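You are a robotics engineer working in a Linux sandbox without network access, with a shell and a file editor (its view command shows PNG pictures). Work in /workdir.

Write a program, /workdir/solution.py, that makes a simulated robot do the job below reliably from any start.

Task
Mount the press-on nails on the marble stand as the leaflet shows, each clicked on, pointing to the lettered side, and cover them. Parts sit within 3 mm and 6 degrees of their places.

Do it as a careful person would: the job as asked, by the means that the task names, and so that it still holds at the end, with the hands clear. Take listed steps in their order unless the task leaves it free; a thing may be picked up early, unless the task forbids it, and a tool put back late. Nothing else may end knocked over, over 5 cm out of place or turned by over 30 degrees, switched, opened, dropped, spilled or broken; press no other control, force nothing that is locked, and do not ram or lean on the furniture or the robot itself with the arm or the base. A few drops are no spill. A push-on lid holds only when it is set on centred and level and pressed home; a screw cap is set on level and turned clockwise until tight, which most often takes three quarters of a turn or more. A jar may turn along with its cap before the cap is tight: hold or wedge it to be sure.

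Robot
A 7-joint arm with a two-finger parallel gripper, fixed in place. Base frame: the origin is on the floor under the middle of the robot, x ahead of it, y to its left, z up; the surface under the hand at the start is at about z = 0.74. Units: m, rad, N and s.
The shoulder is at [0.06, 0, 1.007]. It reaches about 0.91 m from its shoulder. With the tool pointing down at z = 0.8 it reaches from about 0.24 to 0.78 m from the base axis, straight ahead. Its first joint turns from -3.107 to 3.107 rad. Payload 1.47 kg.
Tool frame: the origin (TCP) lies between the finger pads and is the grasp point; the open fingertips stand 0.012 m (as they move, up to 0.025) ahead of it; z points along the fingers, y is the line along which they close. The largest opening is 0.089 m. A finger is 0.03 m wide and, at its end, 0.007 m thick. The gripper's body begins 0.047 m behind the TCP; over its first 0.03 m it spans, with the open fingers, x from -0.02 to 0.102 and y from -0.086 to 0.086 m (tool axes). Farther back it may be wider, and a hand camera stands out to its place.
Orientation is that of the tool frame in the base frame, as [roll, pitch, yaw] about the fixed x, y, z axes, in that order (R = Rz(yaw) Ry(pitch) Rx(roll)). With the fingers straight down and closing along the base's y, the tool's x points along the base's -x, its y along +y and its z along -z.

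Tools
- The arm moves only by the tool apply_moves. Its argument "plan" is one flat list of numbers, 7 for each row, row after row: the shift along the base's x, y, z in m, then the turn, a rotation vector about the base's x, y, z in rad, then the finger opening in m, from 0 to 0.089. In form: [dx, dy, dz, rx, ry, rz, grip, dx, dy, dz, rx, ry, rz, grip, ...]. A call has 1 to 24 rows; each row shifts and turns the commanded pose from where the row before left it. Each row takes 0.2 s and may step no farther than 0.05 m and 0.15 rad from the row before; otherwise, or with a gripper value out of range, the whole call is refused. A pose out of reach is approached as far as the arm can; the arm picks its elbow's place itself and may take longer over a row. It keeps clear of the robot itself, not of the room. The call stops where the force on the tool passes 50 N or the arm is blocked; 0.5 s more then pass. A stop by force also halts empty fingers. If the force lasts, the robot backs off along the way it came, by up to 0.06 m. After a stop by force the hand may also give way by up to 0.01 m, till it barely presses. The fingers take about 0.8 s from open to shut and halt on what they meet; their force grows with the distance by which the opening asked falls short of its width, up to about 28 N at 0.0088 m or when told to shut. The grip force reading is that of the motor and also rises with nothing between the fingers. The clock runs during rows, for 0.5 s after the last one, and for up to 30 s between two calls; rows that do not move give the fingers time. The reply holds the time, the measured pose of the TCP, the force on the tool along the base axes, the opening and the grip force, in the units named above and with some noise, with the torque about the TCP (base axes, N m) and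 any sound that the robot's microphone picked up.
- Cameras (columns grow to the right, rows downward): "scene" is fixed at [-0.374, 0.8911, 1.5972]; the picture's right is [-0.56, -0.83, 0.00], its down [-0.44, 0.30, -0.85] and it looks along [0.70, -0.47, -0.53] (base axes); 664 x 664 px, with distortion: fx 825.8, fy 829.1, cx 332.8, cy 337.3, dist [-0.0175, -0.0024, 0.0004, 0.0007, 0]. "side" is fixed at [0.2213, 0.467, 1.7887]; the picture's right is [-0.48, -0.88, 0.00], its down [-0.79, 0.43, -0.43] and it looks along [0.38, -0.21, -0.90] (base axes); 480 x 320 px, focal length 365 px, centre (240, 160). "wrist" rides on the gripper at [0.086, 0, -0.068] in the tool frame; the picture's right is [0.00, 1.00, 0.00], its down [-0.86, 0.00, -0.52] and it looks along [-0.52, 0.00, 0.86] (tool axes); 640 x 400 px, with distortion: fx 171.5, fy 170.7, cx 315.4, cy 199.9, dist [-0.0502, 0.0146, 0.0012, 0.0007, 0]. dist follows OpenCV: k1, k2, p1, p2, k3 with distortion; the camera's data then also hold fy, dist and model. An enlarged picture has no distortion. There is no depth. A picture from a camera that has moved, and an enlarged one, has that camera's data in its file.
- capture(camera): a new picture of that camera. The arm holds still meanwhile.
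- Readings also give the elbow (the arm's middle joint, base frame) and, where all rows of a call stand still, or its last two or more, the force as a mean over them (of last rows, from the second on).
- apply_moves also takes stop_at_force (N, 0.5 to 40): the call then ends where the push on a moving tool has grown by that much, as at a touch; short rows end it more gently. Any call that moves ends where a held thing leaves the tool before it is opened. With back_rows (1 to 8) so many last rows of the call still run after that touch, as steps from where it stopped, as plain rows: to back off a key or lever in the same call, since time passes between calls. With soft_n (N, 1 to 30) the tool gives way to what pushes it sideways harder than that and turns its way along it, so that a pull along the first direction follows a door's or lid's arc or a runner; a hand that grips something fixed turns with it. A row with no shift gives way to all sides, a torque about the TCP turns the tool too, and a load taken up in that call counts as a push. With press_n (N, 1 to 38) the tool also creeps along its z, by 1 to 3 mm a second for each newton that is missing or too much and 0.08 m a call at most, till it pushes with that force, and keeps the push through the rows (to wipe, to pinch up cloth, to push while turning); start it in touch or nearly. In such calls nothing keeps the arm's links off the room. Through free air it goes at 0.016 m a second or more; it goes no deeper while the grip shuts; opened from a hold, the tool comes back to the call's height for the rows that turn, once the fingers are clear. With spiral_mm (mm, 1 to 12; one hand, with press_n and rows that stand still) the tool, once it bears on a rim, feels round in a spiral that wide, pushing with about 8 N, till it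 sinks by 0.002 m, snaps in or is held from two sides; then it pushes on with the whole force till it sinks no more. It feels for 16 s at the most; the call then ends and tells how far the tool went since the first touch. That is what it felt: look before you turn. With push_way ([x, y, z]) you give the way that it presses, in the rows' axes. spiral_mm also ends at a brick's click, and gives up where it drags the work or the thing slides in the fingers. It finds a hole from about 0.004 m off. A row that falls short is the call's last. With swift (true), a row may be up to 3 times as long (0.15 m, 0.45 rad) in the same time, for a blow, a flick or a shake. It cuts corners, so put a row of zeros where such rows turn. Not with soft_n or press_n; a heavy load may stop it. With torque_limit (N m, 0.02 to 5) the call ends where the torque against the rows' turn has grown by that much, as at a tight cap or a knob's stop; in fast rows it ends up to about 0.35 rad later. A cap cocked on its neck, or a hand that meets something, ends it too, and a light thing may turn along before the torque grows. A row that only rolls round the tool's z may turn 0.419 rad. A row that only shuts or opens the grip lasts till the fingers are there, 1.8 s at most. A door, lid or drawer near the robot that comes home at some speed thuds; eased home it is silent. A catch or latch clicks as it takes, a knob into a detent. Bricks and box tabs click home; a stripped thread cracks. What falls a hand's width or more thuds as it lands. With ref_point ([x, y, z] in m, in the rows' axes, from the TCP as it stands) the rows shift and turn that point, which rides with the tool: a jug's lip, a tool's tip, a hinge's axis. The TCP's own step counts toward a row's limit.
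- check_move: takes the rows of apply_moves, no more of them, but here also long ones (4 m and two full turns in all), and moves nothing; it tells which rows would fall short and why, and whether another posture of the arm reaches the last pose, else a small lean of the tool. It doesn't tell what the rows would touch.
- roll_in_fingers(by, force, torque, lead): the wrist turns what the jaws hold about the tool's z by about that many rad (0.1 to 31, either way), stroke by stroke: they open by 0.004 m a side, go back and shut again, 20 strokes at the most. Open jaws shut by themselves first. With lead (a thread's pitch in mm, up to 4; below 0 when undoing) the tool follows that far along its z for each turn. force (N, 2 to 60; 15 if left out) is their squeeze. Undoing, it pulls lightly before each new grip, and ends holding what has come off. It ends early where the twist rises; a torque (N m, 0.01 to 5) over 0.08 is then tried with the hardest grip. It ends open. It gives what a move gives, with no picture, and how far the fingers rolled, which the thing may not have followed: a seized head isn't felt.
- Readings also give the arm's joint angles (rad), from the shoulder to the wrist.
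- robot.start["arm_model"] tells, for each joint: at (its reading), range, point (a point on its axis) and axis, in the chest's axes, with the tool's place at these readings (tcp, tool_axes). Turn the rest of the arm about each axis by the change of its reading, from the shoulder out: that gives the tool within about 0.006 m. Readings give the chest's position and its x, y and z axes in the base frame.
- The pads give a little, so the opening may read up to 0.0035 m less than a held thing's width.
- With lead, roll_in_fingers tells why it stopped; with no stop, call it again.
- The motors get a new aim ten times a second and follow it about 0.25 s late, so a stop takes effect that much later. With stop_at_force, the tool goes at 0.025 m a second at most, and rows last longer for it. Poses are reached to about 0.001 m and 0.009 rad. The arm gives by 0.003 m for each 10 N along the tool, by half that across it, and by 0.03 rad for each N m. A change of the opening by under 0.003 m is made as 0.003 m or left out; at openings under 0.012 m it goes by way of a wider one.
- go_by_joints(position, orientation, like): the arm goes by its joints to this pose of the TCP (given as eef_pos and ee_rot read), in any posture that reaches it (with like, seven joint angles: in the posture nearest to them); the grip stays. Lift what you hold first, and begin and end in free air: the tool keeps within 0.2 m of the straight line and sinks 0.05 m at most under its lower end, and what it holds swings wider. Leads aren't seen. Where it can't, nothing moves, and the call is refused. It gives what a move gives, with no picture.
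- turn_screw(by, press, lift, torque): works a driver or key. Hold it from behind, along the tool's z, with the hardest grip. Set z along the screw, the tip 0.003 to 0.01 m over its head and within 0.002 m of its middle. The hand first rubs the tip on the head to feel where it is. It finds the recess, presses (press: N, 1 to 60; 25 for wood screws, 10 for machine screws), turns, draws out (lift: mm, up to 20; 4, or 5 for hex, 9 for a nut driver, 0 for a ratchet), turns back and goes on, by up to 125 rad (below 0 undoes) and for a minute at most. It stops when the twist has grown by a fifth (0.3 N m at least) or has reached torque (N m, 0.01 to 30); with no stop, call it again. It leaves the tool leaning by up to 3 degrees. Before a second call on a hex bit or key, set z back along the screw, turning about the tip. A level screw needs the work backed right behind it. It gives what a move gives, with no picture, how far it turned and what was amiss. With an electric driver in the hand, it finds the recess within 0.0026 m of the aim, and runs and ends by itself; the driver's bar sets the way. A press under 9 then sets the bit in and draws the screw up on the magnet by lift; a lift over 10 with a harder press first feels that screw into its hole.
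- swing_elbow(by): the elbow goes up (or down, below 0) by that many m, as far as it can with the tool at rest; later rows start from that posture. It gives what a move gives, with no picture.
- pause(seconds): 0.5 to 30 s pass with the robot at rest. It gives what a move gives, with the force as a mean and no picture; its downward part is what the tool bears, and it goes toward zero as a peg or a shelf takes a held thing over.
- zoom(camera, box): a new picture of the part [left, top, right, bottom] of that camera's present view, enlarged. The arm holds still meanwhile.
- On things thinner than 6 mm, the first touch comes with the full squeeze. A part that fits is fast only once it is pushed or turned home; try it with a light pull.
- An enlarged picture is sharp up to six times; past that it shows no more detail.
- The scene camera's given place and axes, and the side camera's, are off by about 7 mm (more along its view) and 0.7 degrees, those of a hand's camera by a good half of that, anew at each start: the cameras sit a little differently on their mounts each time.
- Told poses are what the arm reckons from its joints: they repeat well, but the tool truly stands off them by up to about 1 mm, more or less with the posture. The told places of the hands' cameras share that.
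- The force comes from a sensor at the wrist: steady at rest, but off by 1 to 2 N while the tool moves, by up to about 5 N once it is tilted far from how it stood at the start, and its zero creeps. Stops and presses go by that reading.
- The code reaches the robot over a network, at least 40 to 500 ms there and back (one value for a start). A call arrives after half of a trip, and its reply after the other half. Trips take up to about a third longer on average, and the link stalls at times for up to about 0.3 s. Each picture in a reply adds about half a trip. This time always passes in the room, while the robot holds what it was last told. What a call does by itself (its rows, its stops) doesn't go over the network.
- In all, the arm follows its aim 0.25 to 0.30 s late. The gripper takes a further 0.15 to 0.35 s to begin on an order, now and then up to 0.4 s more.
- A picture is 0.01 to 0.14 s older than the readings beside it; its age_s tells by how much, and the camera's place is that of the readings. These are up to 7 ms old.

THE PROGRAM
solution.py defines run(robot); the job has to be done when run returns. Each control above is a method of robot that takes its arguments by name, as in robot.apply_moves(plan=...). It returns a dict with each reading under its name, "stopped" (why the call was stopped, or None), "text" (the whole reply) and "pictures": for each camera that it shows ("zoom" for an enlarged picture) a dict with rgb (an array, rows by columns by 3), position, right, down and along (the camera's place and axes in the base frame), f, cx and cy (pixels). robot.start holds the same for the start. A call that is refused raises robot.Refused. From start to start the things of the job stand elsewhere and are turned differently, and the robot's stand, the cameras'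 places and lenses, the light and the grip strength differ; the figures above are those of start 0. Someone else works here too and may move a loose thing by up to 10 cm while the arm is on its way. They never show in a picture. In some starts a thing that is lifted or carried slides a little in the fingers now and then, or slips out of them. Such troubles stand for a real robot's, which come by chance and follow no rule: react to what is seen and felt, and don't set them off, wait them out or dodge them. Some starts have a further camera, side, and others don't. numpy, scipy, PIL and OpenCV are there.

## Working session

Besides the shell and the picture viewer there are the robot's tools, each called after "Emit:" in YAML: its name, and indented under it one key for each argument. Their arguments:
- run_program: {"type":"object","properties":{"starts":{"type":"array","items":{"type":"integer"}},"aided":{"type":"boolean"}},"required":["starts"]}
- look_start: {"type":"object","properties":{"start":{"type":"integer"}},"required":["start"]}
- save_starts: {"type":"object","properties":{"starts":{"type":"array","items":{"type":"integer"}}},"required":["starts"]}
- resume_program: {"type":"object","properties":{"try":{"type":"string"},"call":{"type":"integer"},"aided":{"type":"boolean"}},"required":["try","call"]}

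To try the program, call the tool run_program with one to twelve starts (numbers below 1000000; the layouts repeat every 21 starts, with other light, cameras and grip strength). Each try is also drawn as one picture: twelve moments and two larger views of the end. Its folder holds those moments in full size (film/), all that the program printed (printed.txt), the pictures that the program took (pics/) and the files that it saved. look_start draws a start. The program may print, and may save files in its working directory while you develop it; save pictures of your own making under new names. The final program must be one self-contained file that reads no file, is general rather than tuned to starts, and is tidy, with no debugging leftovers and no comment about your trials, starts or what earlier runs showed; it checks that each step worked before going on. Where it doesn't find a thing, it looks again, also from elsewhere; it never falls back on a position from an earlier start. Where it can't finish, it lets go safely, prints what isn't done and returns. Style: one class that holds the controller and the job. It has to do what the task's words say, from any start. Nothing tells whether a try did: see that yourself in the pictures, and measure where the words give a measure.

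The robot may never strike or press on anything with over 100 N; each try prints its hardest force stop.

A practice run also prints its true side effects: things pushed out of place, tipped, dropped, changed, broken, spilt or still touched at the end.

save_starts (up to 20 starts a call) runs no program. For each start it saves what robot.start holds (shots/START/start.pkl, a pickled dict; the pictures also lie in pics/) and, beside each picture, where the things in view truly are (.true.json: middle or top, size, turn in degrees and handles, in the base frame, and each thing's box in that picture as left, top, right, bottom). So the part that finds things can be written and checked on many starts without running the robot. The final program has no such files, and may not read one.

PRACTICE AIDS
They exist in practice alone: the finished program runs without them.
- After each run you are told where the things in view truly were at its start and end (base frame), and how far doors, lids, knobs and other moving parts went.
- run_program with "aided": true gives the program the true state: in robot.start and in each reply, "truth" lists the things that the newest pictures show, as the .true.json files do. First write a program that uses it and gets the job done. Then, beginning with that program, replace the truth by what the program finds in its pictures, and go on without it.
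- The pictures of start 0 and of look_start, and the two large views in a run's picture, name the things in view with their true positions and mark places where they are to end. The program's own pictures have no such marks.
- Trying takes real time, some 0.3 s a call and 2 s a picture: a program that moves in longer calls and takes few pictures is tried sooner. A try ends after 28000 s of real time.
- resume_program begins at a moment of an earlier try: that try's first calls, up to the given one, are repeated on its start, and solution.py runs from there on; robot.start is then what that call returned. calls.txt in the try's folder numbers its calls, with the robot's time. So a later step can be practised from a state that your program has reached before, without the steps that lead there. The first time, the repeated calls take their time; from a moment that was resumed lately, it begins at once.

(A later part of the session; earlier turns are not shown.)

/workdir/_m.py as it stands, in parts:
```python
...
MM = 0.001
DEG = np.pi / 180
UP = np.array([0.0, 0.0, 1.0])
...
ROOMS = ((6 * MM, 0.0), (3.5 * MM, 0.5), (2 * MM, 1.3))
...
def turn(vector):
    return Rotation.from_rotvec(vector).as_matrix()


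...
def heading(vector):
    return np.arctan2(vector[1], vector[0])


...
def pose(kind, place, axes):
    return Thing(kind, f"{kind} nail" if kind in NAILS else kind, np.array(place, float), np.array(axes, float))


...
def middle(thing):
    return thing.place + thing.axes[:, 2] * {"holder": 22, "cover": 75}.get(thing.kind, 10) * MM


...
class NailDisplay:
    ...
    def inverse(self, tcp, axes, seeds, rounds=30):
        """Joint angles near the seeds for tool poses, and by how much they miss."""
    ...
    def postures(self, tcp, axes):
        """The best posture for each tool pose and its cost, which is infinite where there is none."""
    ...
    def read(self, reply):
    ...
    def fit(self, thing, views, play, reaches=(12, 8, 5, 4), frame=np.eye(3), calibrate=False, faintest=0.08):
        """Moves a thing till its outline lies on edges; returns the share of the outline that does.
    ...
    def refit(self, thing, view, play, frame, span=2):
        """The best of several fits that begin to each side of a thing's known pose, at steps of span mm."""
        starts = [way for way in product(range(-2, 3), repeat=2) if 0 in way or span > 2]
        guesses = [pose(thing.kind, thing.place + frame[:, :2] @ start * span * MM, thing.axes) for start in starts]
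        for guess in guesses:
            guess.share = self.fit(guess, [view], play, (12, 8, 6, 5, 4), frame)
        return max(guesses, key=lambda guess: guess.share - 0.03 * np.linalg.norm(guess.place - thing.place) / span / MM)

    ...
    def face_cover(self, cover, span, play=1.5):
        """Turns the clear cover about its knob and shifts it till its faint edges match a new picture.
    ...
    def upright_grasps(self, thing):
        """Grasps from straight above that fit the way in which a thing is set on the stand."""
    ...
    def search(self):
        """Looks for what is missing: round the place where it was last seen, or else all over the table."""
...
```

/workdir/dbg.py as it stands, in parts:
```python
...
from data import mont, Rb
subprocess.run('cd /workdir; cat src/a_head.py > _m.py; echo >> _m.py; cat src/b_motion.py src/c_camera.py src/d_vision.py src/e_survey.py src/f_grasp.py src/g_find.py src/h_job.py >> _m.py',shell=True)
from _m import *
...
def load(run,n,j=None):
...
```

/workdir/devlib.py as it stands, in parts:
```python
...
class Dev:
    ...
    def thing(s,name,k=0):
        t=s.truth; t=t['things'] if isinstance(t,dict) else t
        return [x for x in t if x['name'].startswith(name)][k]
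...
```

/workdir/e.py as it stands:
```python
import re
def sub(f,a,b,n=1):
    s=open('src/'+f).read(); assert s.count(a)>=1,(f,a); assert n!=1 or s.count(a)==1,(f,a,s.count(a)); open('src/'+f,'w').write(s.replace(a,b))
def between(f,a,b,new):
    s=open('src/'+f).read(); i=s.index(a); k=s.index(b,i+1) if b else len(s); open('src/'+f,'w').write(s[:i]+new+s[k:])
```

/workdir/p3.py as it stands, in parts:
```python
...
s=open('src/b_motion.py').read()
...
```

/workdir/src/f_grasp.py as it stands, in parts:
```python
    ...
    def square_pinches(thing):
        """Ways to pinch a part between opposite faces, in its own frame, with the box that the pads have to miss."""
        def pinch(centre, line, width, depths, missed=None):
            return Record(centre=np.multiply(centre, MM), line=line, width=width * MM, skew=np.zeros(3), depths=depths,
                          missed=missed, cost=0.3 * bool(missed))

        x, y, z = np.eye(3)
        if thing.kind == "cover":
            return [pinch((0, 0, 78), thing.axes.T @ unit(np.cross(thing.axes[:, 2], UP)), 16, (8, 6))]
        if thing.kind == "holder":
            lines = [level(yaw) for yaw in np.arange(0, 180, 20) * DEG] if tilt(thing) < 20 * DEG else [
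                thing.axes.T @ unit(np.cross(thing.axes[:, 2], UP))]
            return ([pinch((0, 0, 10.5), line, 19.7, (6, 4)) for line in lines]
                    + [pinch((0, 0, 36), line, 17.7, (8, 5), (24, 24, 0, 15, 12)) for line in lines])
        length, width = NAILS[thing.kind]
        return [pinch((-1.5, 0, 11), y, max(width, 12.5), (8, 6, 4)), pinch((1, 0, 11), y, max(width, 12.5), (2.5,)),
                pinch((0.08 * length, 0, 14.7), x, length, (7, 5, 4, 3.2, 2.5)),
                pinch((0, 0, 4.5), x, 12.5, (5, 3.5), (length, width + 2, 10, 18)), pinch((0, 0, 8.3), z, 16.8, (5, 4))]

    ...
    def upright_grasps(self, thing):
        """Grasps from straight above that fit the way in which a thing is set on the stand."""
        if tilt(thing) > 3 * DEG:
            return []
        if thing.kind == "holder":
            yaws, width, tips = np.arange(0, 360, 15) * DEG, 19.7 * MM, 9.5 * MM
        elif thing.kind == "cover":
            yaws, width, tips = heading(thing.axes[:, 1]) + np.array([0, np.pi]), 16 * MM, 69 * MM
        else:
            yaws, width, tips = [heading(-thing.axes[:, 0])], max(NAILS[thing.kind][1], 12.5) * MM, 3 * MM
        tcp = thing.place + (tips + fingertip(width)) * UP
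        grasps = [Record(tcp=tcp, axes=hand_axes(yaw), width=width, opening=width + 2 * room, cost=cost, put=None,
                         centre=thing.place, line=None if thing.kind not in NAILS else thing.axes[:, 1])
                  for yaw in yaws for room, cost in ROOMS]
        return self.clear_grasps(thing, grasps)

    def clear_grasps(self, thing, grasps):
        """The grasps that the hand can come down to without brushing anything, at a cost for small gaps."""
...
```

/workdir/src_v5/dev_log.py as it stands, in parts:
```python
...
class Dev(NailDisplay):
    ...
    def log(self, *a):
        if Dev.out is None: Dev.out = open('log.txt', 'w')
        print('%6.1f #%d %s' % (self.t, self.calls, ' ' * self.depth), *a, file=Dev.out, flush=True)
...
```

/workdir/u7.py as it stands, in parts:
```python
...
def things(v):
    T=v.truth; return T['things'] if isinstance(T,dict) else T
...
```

View /workdir/m.png

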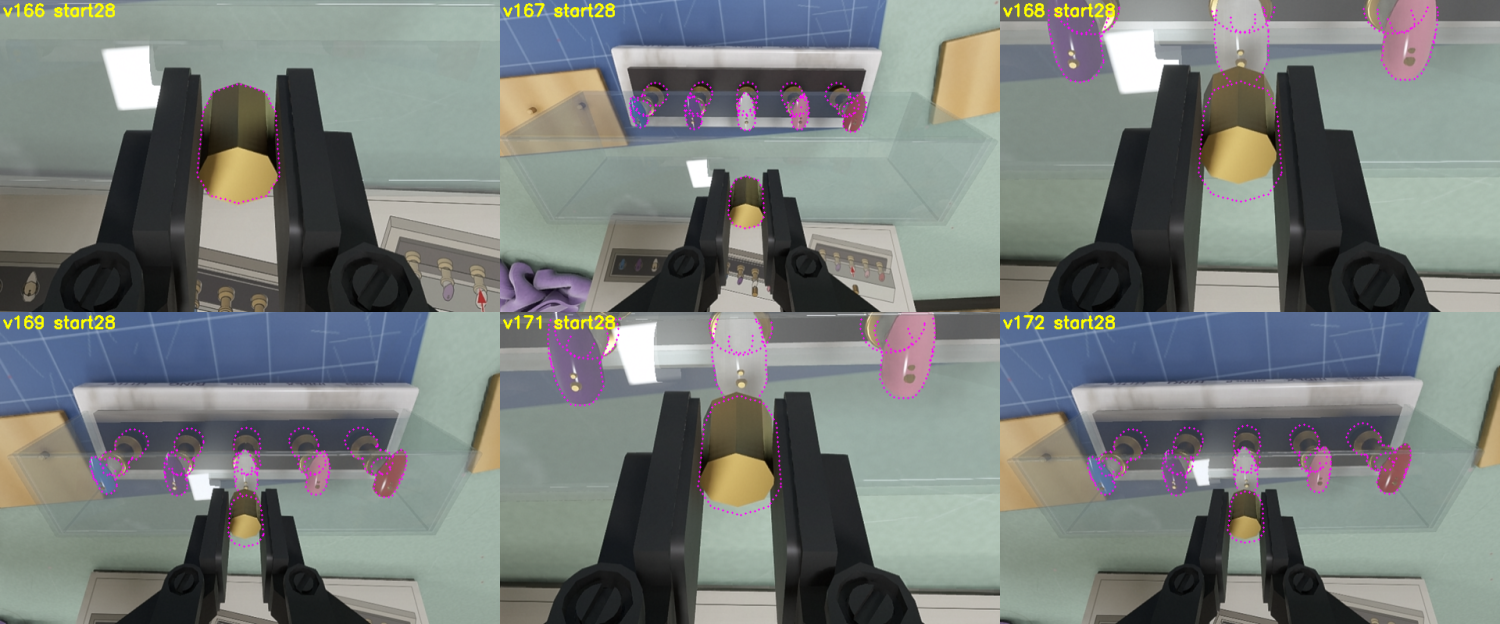

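```bash
cd /workdir && cat > z5.py <<'E'
from dbg import *
import u7,re
for f in sorted(glob.glob('runs/0[12]*/log.txt')):
    run=f[5:-8]
    if run[:3] not in ('016','017','018','019','020','023'): continue
    L=open(f).read()
    j=None
    for n in re.findall(r'refit v(\d+) <cover[^\n]*\n[^\n]*face_cover[^\n]*\n[^\n]*hold',L):
        try: j,v=load(run,int(n),j)
        except Exception as e: continue
        if not j.held: continue
        T=[t for t in u7.things(v) if 'cover' in t['name']]
        if not T: continue
        T=T[0]; c=j.held
        base=pose('cover',v.tcp+v.tool@(0,0,94.2*MM),c.axes)
        true=(np.array(T['centre'])-v.tcp)@v.tool/MM+(0,0,42)
        G=[]
        for dz in (0,2,4,6,8,-2):
            g=pose('cover',base.place+v.tool[:,2]*dz*MM,base.axes); g.share=j.fit(g,[v],(1.5,1,3,0,2,0),(12,8,6,5,4),v.tool); G.append(g)
        g=max(G,key=lambda g:g.share)
        o=j.refit(base,v,(2,1,0,0,2,0),v.tool)
        k=lambda g:((middle(g)-v.tcp)@v.tool/MM+(0,0,75)).round(1)
        print(run,n,'true',true.round(1),T['tilt'],'new',k(g),'%.2f'%g.share,'old',k(o),'%.2f'%o.share)
E
python3 z5.py 2>&1 | head -120
```

```text
018_start16 116 true [-0.6  0.6 96.1] 0 new [-3.5  0.8 98.1] 0.56 old [-1.   1.  94.2] 0.50
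018_start16 118 true [-0.9  1.1 95.5] 0 new [-3.3  0.6 97.9] 0.61 old [-1.   0.6 94.2] 0.49
018_start17 118 true [ 1.1  0.1 94.2] 0 new [ 2.5  0.4 91.9] 0.63 old [ 0.4  0.4 94.2] 0.56
018_start17 120 true [ 0.8 -0.7 94.7] 0 new [-2.2  0.3 98.1] 0.59 old [ 0.4 -0.1 94.2] 0.50
018_start18 109 true [-0.2 -0.8 95.3] 0 new [-2.1 -0.5 98.8] 0.60 old [ 1.3 -0.3 94.2] 0.56
018_start18 111 true [-0.6 -0.1 94.8] 0 new [-1.7 -0.6 96.4] 0.64 old [ 1.2 -0.5 94.2] 0.44
018_start6 137 true [-2.1  0.3 94. ] 0 new [-5.4  0.3 97.2] 0.65 old [-3.7  0.2 94.2] 0.51
018_start6 139 true [-2.2  0.3 93.9] 0 new [-5.3  0.3 97.6] 0.62 old [-2.4  0.6 94.2] 0.43
019_start19 145 true [-0.9  1.1 92.7] 0 new [-2.8  0.2 97.3] 0.59 old [-1.5  0.2 94.2] 0.66
019_start19 147 true [-1.2  1.1 92.1] 0 new [-3.3  0.  97.8] 0.63 old [-1.4 -0.  94.2] 0.57
019_start3 158 true [-3.2 -1.1 93.6] 0 new [-3.9 -0.  96.3] 0.58 old [-3.7 -0.  94.2] 0.62
019_start3 160 true [-3.  -1.  93.8] 0 new [-3.8  0.1 96.8] 0.60 old [-3.2  0.1 94.2] 0.66
020_start1 190 true [-3.3 -0.6 94.2] 1 new [ 0.4  0.1 93.1] 0.56 old [-1.   0.  94.2] 0.53
020_start1 192 true [-2.9 -0.3 93.6] 0 new [ 0.9  0.4 92.8] 0.57 old [-0.8  0.2 94.2] 0.48
023_start21 147 true [-1.4  0.2 93.4] 0 new [ 2.1  0.  91.9] 0.56 old [-0.8  0.3 94.2] 0.49
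023_start21 149 true [-1.7  0.5 93.5] 0 new [ 1.8 -0.  92.2] 0.51 old [-0.7  0.3 94.2] 0.48
023_start22 141 true [-1.6  0.2 94.1] 0 new [ 1.3  0.1 92.2] 0.61 old [-1.   0.  94.2] 0.57
023_start22 143 true [-1.5 -0.2 93. ] 0 new [-2.9 -0.4 97.6] 0.61 old [-1.  -0.5 94.2] 0.55
023_start23 162 true [-2.6  0.5 93.3] 0 new [-3.1 -0.3 96.9] 0.65 old [-2.2 -0.3 94.2] 0.74
023_start23 164 true [-1.9  0.2 92.9] 0 new [-2.9 -0.  96.9] 0.63 old [-2.  -0.1 94.2] 0.69
023_start23 167 true [-2.5 -0.4 93.4] 0 new [-3.  -0.2 96.8] 0.68 old [-2.2 -0.2 94.2] 0.75
023_start24 181 true [-2.4  0.1 93.3] 0 new [-3.5 -0.2 97.4] 0.60 old [-2.  -0.1 94.2] 0.54
023_start24 183 true [-2.1 -0.5 93.2] 0 new [-3.3 -0.  97.7] 0.63 old [-1.4  0.1 94.2] 0.55
023_start25 121 true [-2.4  0.2 94.4] 0 new [-0.  -0.7 92.6] 0.54 old [-2.2 -0.7 94.2] 0.48
023_start25 123 true [-2.8 -0.1 93.8] 0 new [-0.  -0.7 92.4] 0.54 old [-2.3 -0.7 94.2] 0.47
023_start26 145 true [-4.  -0.3 94.1] 0 new [-1.  -0.3 92.6] 0.54 old [-3.  -0.3 94.2] 0.54
023_start26 147 true [-4.4 -0.4 93.7] 0 new [-1.  -0.4 92.6] 0.54 old [-3.  -0.3 94.2] 0.48
023_start27 139 true [-0.7  0.8 95.6] 0 new [ 3.   0.3 93.4] 0.61 old [ 2.1  0.3 94.2] 0.64
023_start27 141 true [-0.9  0.  94.8] 0 new [ 2.9  0.4 92.8] 0.56 old [ 1.2  0.4 94.2] 0.48
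023_start28 166 true [-1.1 -0.  94.4] 0 new [ 2.   0.5 92.8] 0.60 old [ 0.4  0.4 94.2] 0.44
023_start28 168 true [-1.  -0.1 99.8] 0 new [ 2.   0.1 97.5] 0.66 old [-3.9  0.  94.2] 0.33
023_start28 171 true [ 0.5  0.4 99.9] 2 new [ 2.6  0.2 97.1] 0.64 old [-3.5  0.1 94.2] 0.30
023_start28 174 true [-0.3 -0.1 99.1] 1 new [ 2.3  0.4 96.7] 0.62 old [ 4.6  0.2 94.3] 0.41
023_start28 177 true [ 2.1 -0.4 99.4] 6 new [ 3.6  0.3 95.8] 0.64 old [ 5.1  0.3 94.3] 0.55
023_start28 180 true [ 0.1  0.1 98.6] 2 new [ 3.  -0.1 96.4] 0.63 old [ 5.1 -0.  94.3] 0.42
023_start28 183 true [ 0.8  0.3 98.6] 3 new [ 2.8  0.3 96.1] 0.60 old [ 4.6  0.2 94.3] 0.56
023_start28 199 true [-1.1  0.4 95.2] 0 new [ 2.1  0.4 92.9] 0.65 old [ 0.7  0.4 94.2] 0.58
023_start28 201 true [-1.2 -0.  95.3] 0 new [ 2.2  0.2 92.8] 0.58 old [ 0.5  0.2 94.2] 0.48
023_start29 201 true [-2.6  0.2 93.9] 0 new [-3.8  0.2 98.4] 0.58 old [-1.   0.2 94.2] 0.46
023_start29 203 true [-2.9  0.3 94.1] 0 new [-3.5  0.1 96.6] 0.65 old [-0.6  0.3 94.2] 0.53
023_start30 125 true [-3.3  0.8 94.3] 0 new [-3.4 -0.  97.8] 0.61 old [-1.1 -0.1 94.2] 0.47
023_start30 127 true [-3.5  0.8 93.9] 0 new [-3.5 -0.1 97.7] 0.62 old [-1.2 -0.2 94.2] 0.46
023_start31 124 true [-1.2  0.4 93.5] 0 new [-3.1 -0.3 97.3] 0.63 old [-1.6 -0.3 94.2] 0.63
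023_start31 126 true [-0.4 -0.  94.3] 0 new [-2.9 -0.2 97.8] 0.64 old [-0.7 -0.2 94.2] 0.50
023_start32 166 true [-2.2  0.1 94.2] 0 new [ 2.1  0.  91.7] 0.59 old [-0.9 -0.2 94.2] 0.53
023_start32 168 true [-1.8  0.1 94.4] 1 new [ 2.1  0.1 92.1] 0.57 old [-0.3 -0.1 94.2] 0.60
```

```bash
cd /workdir && python3 - <<'E'
from dbg import *
j,v=load('023_start29',185); j.haze=0
c=j.cover; print(c.place, heading(c.axes[:,0])/DEG, j.joints)
G=j.upright_grasps(c)
tcp,axes=np.array([g.tcp for g in G]),np.array([g.axes for g in G])
J,e=j.postures(tcp,axes)
l,miss=j.inverse(tcp+.06*UP,axes,J,10)
for g,q,x,m in zip(G,J,e,miss): print(heading(-g.axes[:,0])/DEG,g.cost,g.opening,q,x,m)
E
grep -c "pick <cover" runs/023*/log.txt; grep -h -A12 "pick <cover" runs/023*/log.txt | grep " hold" | cut -c1-140
```

```text
[0.75 0.07 0.74] 77.59307477555353 [-2.06 -0.79  1.85  1.76  0.8   1.24  2.63]
167.59307477555353 2.545453605957729 0.02 [-2.6  -1.16  2.15  0.96  0.9   1.38 -0.02] 1.335667117490647 5.803670545917635e-10
-12.406925224446484 2.545453605957729 0.02 [-0.24  1.05  0.69  0.98 -0.61  1.28 -2.58] 2.2530312089429354 6.129295766474276e-10
167.59307477555353 1.7300984113039413 0.023 [-2.6  -1.16  2.15  0.96  0.9   1.38 -0.02] 1.335667117490647 5.803670545917635e-10
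-12.406925224446484 1.7300984113039413 0.023 [-0.24  1.05  0.69  0.98 -0.61  1.28 -2.58] 2.2530312089429354 6.129295766474276e-10
167.59307477555353 1.1816454537739927 0.028 [-2.6  -1.16  2.15  0.96  0.9   1.38 -0.02] 1.335667117490647 5.803670545917635e-10
-12.406925224446484 1.1816454537739927 0.028 [-0.24  1.05  0.69  0.98 -0.61  1.28 -2.58] 2.2530312089429354 6.129295766474276e-10
runs/023_start21/log.txt:1
runs/023_start22/log.txt:1
runs/023_start23/log.txt:1
runs/023_start24/log.txt:1
runs/023_start25/log.txt:1
runs/023_start26/log.txt:1
runs/023_start27/log.txt:2
runs/023_start28/log.txt:2
runs/023_start29/log.txt:2
runs/023_start30/log.txt:1
runs/023_start31/log.txt:1
runs/023_start32/log.txt:1
1664.6 #1208    hold [ 0.12  0.15 94.45] w16.0 <cover [626.5 170.  739.6] rpy[  0.   -0.1 -95. ] s0.80>
1670.0 #1215    hold [ 0.49  0.28 94.45] w16.0 <cover [511.2 156.1 835. ] rpy[  0.1   0.2 -85.3] s0.80>
1591.1 #1146    hold [-0.3   0.06 94.25] w16.0 <cover [641.6 103.4 739.3] rpy[ 0.  -0.  89.9] s0.85>
1611.5 #1162    hold [-0.24  0.08 94.26] w16.0 <cover [550.6  99.9 834.8] rpy[  0.    0.1 -88.9] s0.85>
1990.0 #1385    hold [ 0.47  0.15 93.62] w16.0 <cover [640.5  -1.4 739.6] rpy[  0.3  -0.1 -91.9] s0.86>
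1995.5 #1392    hold [-0.1  -0.28 93.62] w16.0 <cover [533.6 -11.9 834.7] rpy[  0.1   0.  -85.8] s0.86>
2189.6 #1561    hold [-0.24 -0.34 94.34] w16.0 <cover [654.8 149.5 739.3] rpy[   0.     0.2 -104.2] s0.84>
2197.2 #1570    hold [-0.88 -0.11 94.34] w16.0 <cover [516.5 160.9 835. ] rpy[  0.1  -0.2 -99.1] s0.84>
1459.7 #939    hold [-0.12  0.53 94.04] w16.0 <cover [710.4  60.7 740. ] rpy[-0.  -0.3 95.4] s0.75>
1470.9 #948    hold [-1.69 -0.72 94.05] w16.0 <cover [594.2  45.1 835.3] rpy[ -0.1  -0.  -92.2] s0.75>
1903.2 #1203    hold [-0.33  0.43 94.08] w16.0 <cover [653.3  57.5 739.4] rpy[-0.2 -0.3 90.3] s0.73>
1916.0 #1213    hold [-2.37 -0.32 94.11] w16.0 <cover [532.3  47.  835. ] rpy[ -0.2   0.  -89.2] s0.73>
1252.2 #1047    hold [-0.12  0.04 94.38] w16.0 <cover [709.8 -62.2 740.9] rpy[-0.  -0.  92.8] s0.67>
1261.1 #1056    hold [ 1.98  0.28 94.38] w16.0 <cover [595.1  -0.4 835.2] rpy[ -0.2   0.1 -90.7] s0.67>
1963.9 #1395    hold [ 0.65  0.53 94.2 ] w16.0 <cover [646.6 176.  740.6] rpy[  0.2  -0.3 -93.3] s0.85>
1969.4 #1402    hold [ 0.4   0.46 94.2 ] w16.0 <cover [537.6 142.7 835.2] rpy[  0.2   0.1 -95.8] s0.85>
2150.0 #1551    hold [ 0.09  0.06 94.75] w16.0 <cover [362.2 296.6 740.2] rpy[ -0.1  -0.  -83.7] s0.83>
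2157.2 #1559    hold [ 0.3   0.35 94.78] w16.0 <cover [536.6 143.1 835.4] rpy[  0.1   0.1 -95.5] s0.83>
2090.6 #1452    hold [ 1.11 -0.15 94.23] w16.1 <cover [751.4  64.6 739.8] rpy[ 0.4  0.1 77.6] s0.65>
2182.6 #1518    hold [ 0.29 -0.04 94.39] w16.1 <cover [448.  300.6 740.4] rpy[  0.2   0.  119.6] s0.73>
1365.9 #1046    hold [ 0.37  0.53 94.28] w16.0 <cover [630.7 -83.3 739.8] rpy[ 0.2 -0.3 90.9] s0.82>
1384.6 #1062    hold [-0.53  0.08 94.32] w16.0 <cover [539.3 -95.7 835. ] rpy[  0.1   0.  -90.1] s0.82>
1382.8 #994    hold [-0.1   0.04 93.87] w16.1 <cover [649.  156.3 740.1] rpy[ -0.1  -0.  -92.8] s0.79>
1388.2 #1001    hold [-0.04 -0.35 93.88] w16.1 <cover [538.  165.2 834.6] rpy[  0.2   0.1 -84.6] s0.79>
1894.0 #1465    hold [-0.09 -0.15 94.44] w16.0 <cover [627.   66.1 740. ] rpy[ -0.1   0.1 -88.7] s0.87>
1899.0 #1472    hold [-0.06 -0.24 94.45] w16.0 <cover [524.8  55.6 834.7] rpy[ -0.2   0.2 -84.1] s0.87>
```

```bash
cd /workdir && cat > z6.py <<'E'
from dbg import *
import u7,re
for f in sorted(glob.glob('runs/'+sys.argv[1]+'*/log.txt')):
    run=f[5:-8]
    L=open(f).read().split('\n')
    j=None; out=[]
    for i,l in enumerate(L):
        m=re.search(r' pick <(red|pink|white|purple|blue) .*putNone',l)
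        if not m: continue
        k=m.group(1); seg=[]
        for x in L[i+1:]:
            if ' pick <' in x or 'SETBACK' in x or ' press' in x: break
            seg.append(x)
        ns=[int(n) for n in re.findall(r'refit v(\d+) <'+k,'\n'.join(seg))]
        r=[]
        for n in ns:
            d=pickle.load(open('runs/%s/v%03d.pkl'%(run,n),'rb')); T=d['truth']; T=T['things'] if isinstance(T,dict) else T
            T=[t for t in T if t['name'].startswith(k)]
            r.append(T[0]['tilt'] if T else None)
        sh=re.findall(r'refit v\d+ <'+k+r'[^>]*s(0\.\d+)','\n'.join(seg))
        out.append('%s%s%s'%(k,r[1:5],sh[1:2] if max([x or 0 for x in r],default=0)>4 else ''))
    print(run,' '.join(out))
E
python3 z6.py 023; python3 z6.py 017
```

```text
023_start21 purple[0, 0, 1] red[1, 1, 1] white[0, 1, 1] blue[1, 0, 1, 1] pink[1, 1, 1]
023_start22 purple[0, 1, 2] white[] red[0, 0, 0] pink[0, 1, 0] blue[0, 1, 1] white[0, 0, 1]
023_start23 purple[0, 0, 1] white[0, 1, 0] pink[0, 2, 2, 2] pink[0, 0] blue[0, 0, 1] red[] red[0, 1, 1, 3]['0.51']
023_start24 purple[0, 0, 0] red[12, 12, 11, 11]['0.62'] white[] red[0, 0, 0] blue[0, 0, 0] pink[1, 1, 1] white[0, 0, 0]
023_start25 purple[0, 1, 1] red[0, 0, 0] white[0, 0, 0] pink[0, 0, 1] blue[0, 0, 1]
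023_start26 purple[0, 0, 1, 0] white[1, 0, 1] red[0, 1, 1] pink[0, 1, 1] blue[0, 1, 1]
023_start27 purple[0, 1, 2] red[0, 1, 1] white[0, 1, 2] pink[0, 0, 1] blue[0, 1, 1]
023_start28 purple[] red[13, 13, 12, 11]['0.57'] white[1, 0, 0] pink[1, 0, 1] blue[0, 0, 1] blue[0, 0] red[0, 0, 1] purple[0, 2, 3]
023_start29 purple[1, 1, 2] white[0, 1, 3, 5]['0.53'] red[0, 1, 2] pink[2, 1, 0] blue[0, 0, 0]
023_start30 purple[0, 0, 1] white[0, 0, 1, 1] red[0, 1, 1] pink[0, 0, 1] blue[0, 1, 1]
023_start31 purple[0, 1, 2, 0] red[0, 1, 2] white[0, 0, 2] pink[0, 0, 0] blue[0, 1, 2]
023_start32 purple[0, 1, 1] white[1, 1, 1] red[0, 1, 2] pink[1, 0, 1] blue[0, 1, 1, 2]
017_start10 purple[] red[] white[] pink[] blue[] white[] red[]
017_start11 purple[] white[] red[] pink[] blue[]
017_start12 
017_start13 purple[] white[] red[] pink[] blue[] blue[]
017_start14 purple[] white[] red[] blue[] pink[] red[]
017_start15 purple[] white[] red[] blue[] pink[]
017_start16 purple[] red[] blue[] blue[] purple[] pink[] pink[] purple[] purple[]
017_start17 purple[] red[] white[] red[] white[] pink[]
017_start6 purple[] red[] white[]
017_start7 
017_start8 purple[] white[] red[] pink[] blue[]
017_start9 purple[] white[] red[] pink[] blue[]
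```

```bash
cd /workdir && cat > z7.py <<'E'
from dbg import *
import u7,re
for f in sorted(glob.glob('runs/'+sys.argv[1]+'*/log.txt')):
    run=f[5:-8]
    L=open(f).read()
    j=None
    for n in re.findall(r'refit v(\d+) <red[^\n]*\n[^\n]*hold',L)[:4]:
        j,v=load(run,int(n),j)
        if not j.held: continue
        T=[t for t in u7.things(v) if t['name'].startswith('red')]
        c=j.held; r=[]
        for roll in (-12,0,12):
            ax=c.axes@turn([roll*DEG,0,0]); g=pose('red',c.place+(c.axes-ax)[:,2]*11*MM,ax)
            g=j.refit(g,v,(2,1,0,0,2,4),v.tool); r.append(round(float(g.share),2))
        print(run,n,T[0]['tilt'],r)
E
python3 z7.py 023
```

```text
023_start21 100 1 [0.5, 0.58, 0.49]
023_start21 101 1 [0.48, 0.55, 0.58]
023_start21 102 1 [0.49, 0.57, 0.55]
023_start22 98 0 [0.6, 0.63, 0.53]
023_start22 99 0 [0.58, 0.65, 0.51]
023_start22 100 0 [0.57, 0.66, 0.51]
023_start23 146 0 [0.49, 0.51, 0.49]
023_start23 147 1 [0.46, 0.49, 0.54]
023_start23 148 1 [0.49, 0.55, 0.53]
023_start23 149 3 [0.51, 0.46, 0.51]
023_start24 118 12 [0.58, 0.62, 0.62]
023_start24 119 12 [0.57, 0.6, 0.61]
023_start24 120 11 [0.57, 0.64, 0.61]
023_start24 121 11 [0.57, 0.59, 0.62]
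023_start25 81 0 [0.49, 0.55, 0.51]
023_start25 82 0 [0.57, 0.53, 0.52]
023_start25 83 0 [0.58, 0.5, 0.56]
023_start26 111 0 [0.56, 0.67, 0.57]
023_start26 112 1 [0.57, 0.65, 0.55]
023_start26 113 1 [0.5, 0.64, 0.53]
023_start27 84 0 [0.48, 0.52, 0.48]
023_start27 85 1 [0.49, 0.5, 0.48]
023_start27 86 1 [0.47, 0.6, 0.51]
023_start28 98 13 [0.52, 0.57, 0.56]
023_start28 99 13 [0.49, 0.53, 0.59]
023_start28 100 12 [0.46, 0.57, 0.62]
023_start28 101 11 [0.52, 0.53, 0.63]
023_start29 158 0 [0.51, 0.5, 0.44]
023_start29 159 1 [0.44, 0.46, 0.5]
023_start29 160 2 [0.48, 0.58, 0.47]
023_start30 91 0 [0.49, 0.57, 0.51]
023_start30 92 1 [0.51, 0.55, 0.53]
023_start30 93 1 [0.51, 0.59, 0.51]
023_start31 81 0 [0.49, 0.47, 0.52]
023_start31 82 1 [0.52, 0.46, 0.5]
023_start31 83 2 [0.51, 0.52, 0.5]
023_start32 105 0 [0.53, 0.59, 0.51]
023_start32 106 1 [0.51, 0.64, 0.51]
023_start32 107 2 [0.57, 0.64, 0.59]
```

```bash
cd /workdir && python3 - <<'E'
from e import *
sub('h_job.py','''        if thing.kind == "cover":
            now.place, now.axes =''','''        if thing.kind == "cover":
            slid = self.refit(thing, view, (3, 1, 0, 0, 0, 0), self.axes[:, ::-1])
            if thing.place[2] - slid.place[2] > 2.5 * MM and slid.share > now.share - 0.05:
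                now = slid
            now.place, now.axes =''')
sub('f_grasp.py','''                  for yaw in yaws for room, cost in ROOMS]
        return''','''                  for yaw in yaws for room, cost in ROOMS]
        for grasp in grasps * (thing.kind == "cover"):
            grasp.cost += 1 + grasp.axes[:, 0] @ self.stand.axes[:, 1]
        return''')
E
cat > z5.py <<'E'
from dbg import *
import u7,re
for f in sorted(glob.glob('runs/023*/log.txt')):
    run=f[5:-8]
    L=open(f).read()
    j=None; out=[]
    for n in re.findall(r'refit v(\d+) <cover[^\n]*\n[^\n]*face_cover[^\n]*\n[^\n]*hold',L)[:2]:
        j,v=load(run,int(n),j)
        if not j.held: continue
        c=j.held
        now=j.refit(c,v,(2,1,0,0,2,0),v.tool); slid=j.refit(c,v,(3,1,0,0,0,0),v.tool[:,::-1])
        out.append('%.1f %.2f/%.2f'%((c.place-slid.place)[2]/MM,slid.share,now.share))
    print(run,out)
E
python3 z5.py
```

```text
023_start21 ['-1.0 0.48/0.55', '-1.2 0.50/0.55']
023_start22 ['-0.7 0.49/0.55', '-0.7 0.49/0.53']
023_start23 ['-0.7 0.43/0.50', '-0.7 0.51/0.51']
023_start24 ['-1.5 0.40/0.56', '-0.6 0.56/0.54']
023_start25 ['-1.4 0.57/0.45', '-0.3 0.47/0.52']
023_start26 ['-2.1 0.77/0.55', '-0.4 0.47/0.51']
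023_start27 ['1.6 0.55/0.60', '-0.8 0.62/0.55']
023_start28 ['-0.4 0.44/0.46', '4.7 0.48/0.51']
023_start29 ['-1.3 0.60/0.50', '-0.3 0.47/0.49']
023_start30 ['-1.3 0.59/0.53', '-0.8 0.44/0.46']
023_start31 ['-0.7 0.45/0.55', '-0.1 0.44/0.45']
023_start32 ['-0.9 0.53/0.59', '-0.5 0.55/0.56']
```

```bash
cd /workdir && python3 - <<'E'
from e import *
sub('h_job.py','''            if thing.place[2] - slid.place[2] > 2.5 * MM and slid.share > now.share - 0.05:
''','''            if thing.place[2] - slid.place[2] > 3 * MM:
''')
E
./build.sh dev
```

```text
1885 solution.py
```

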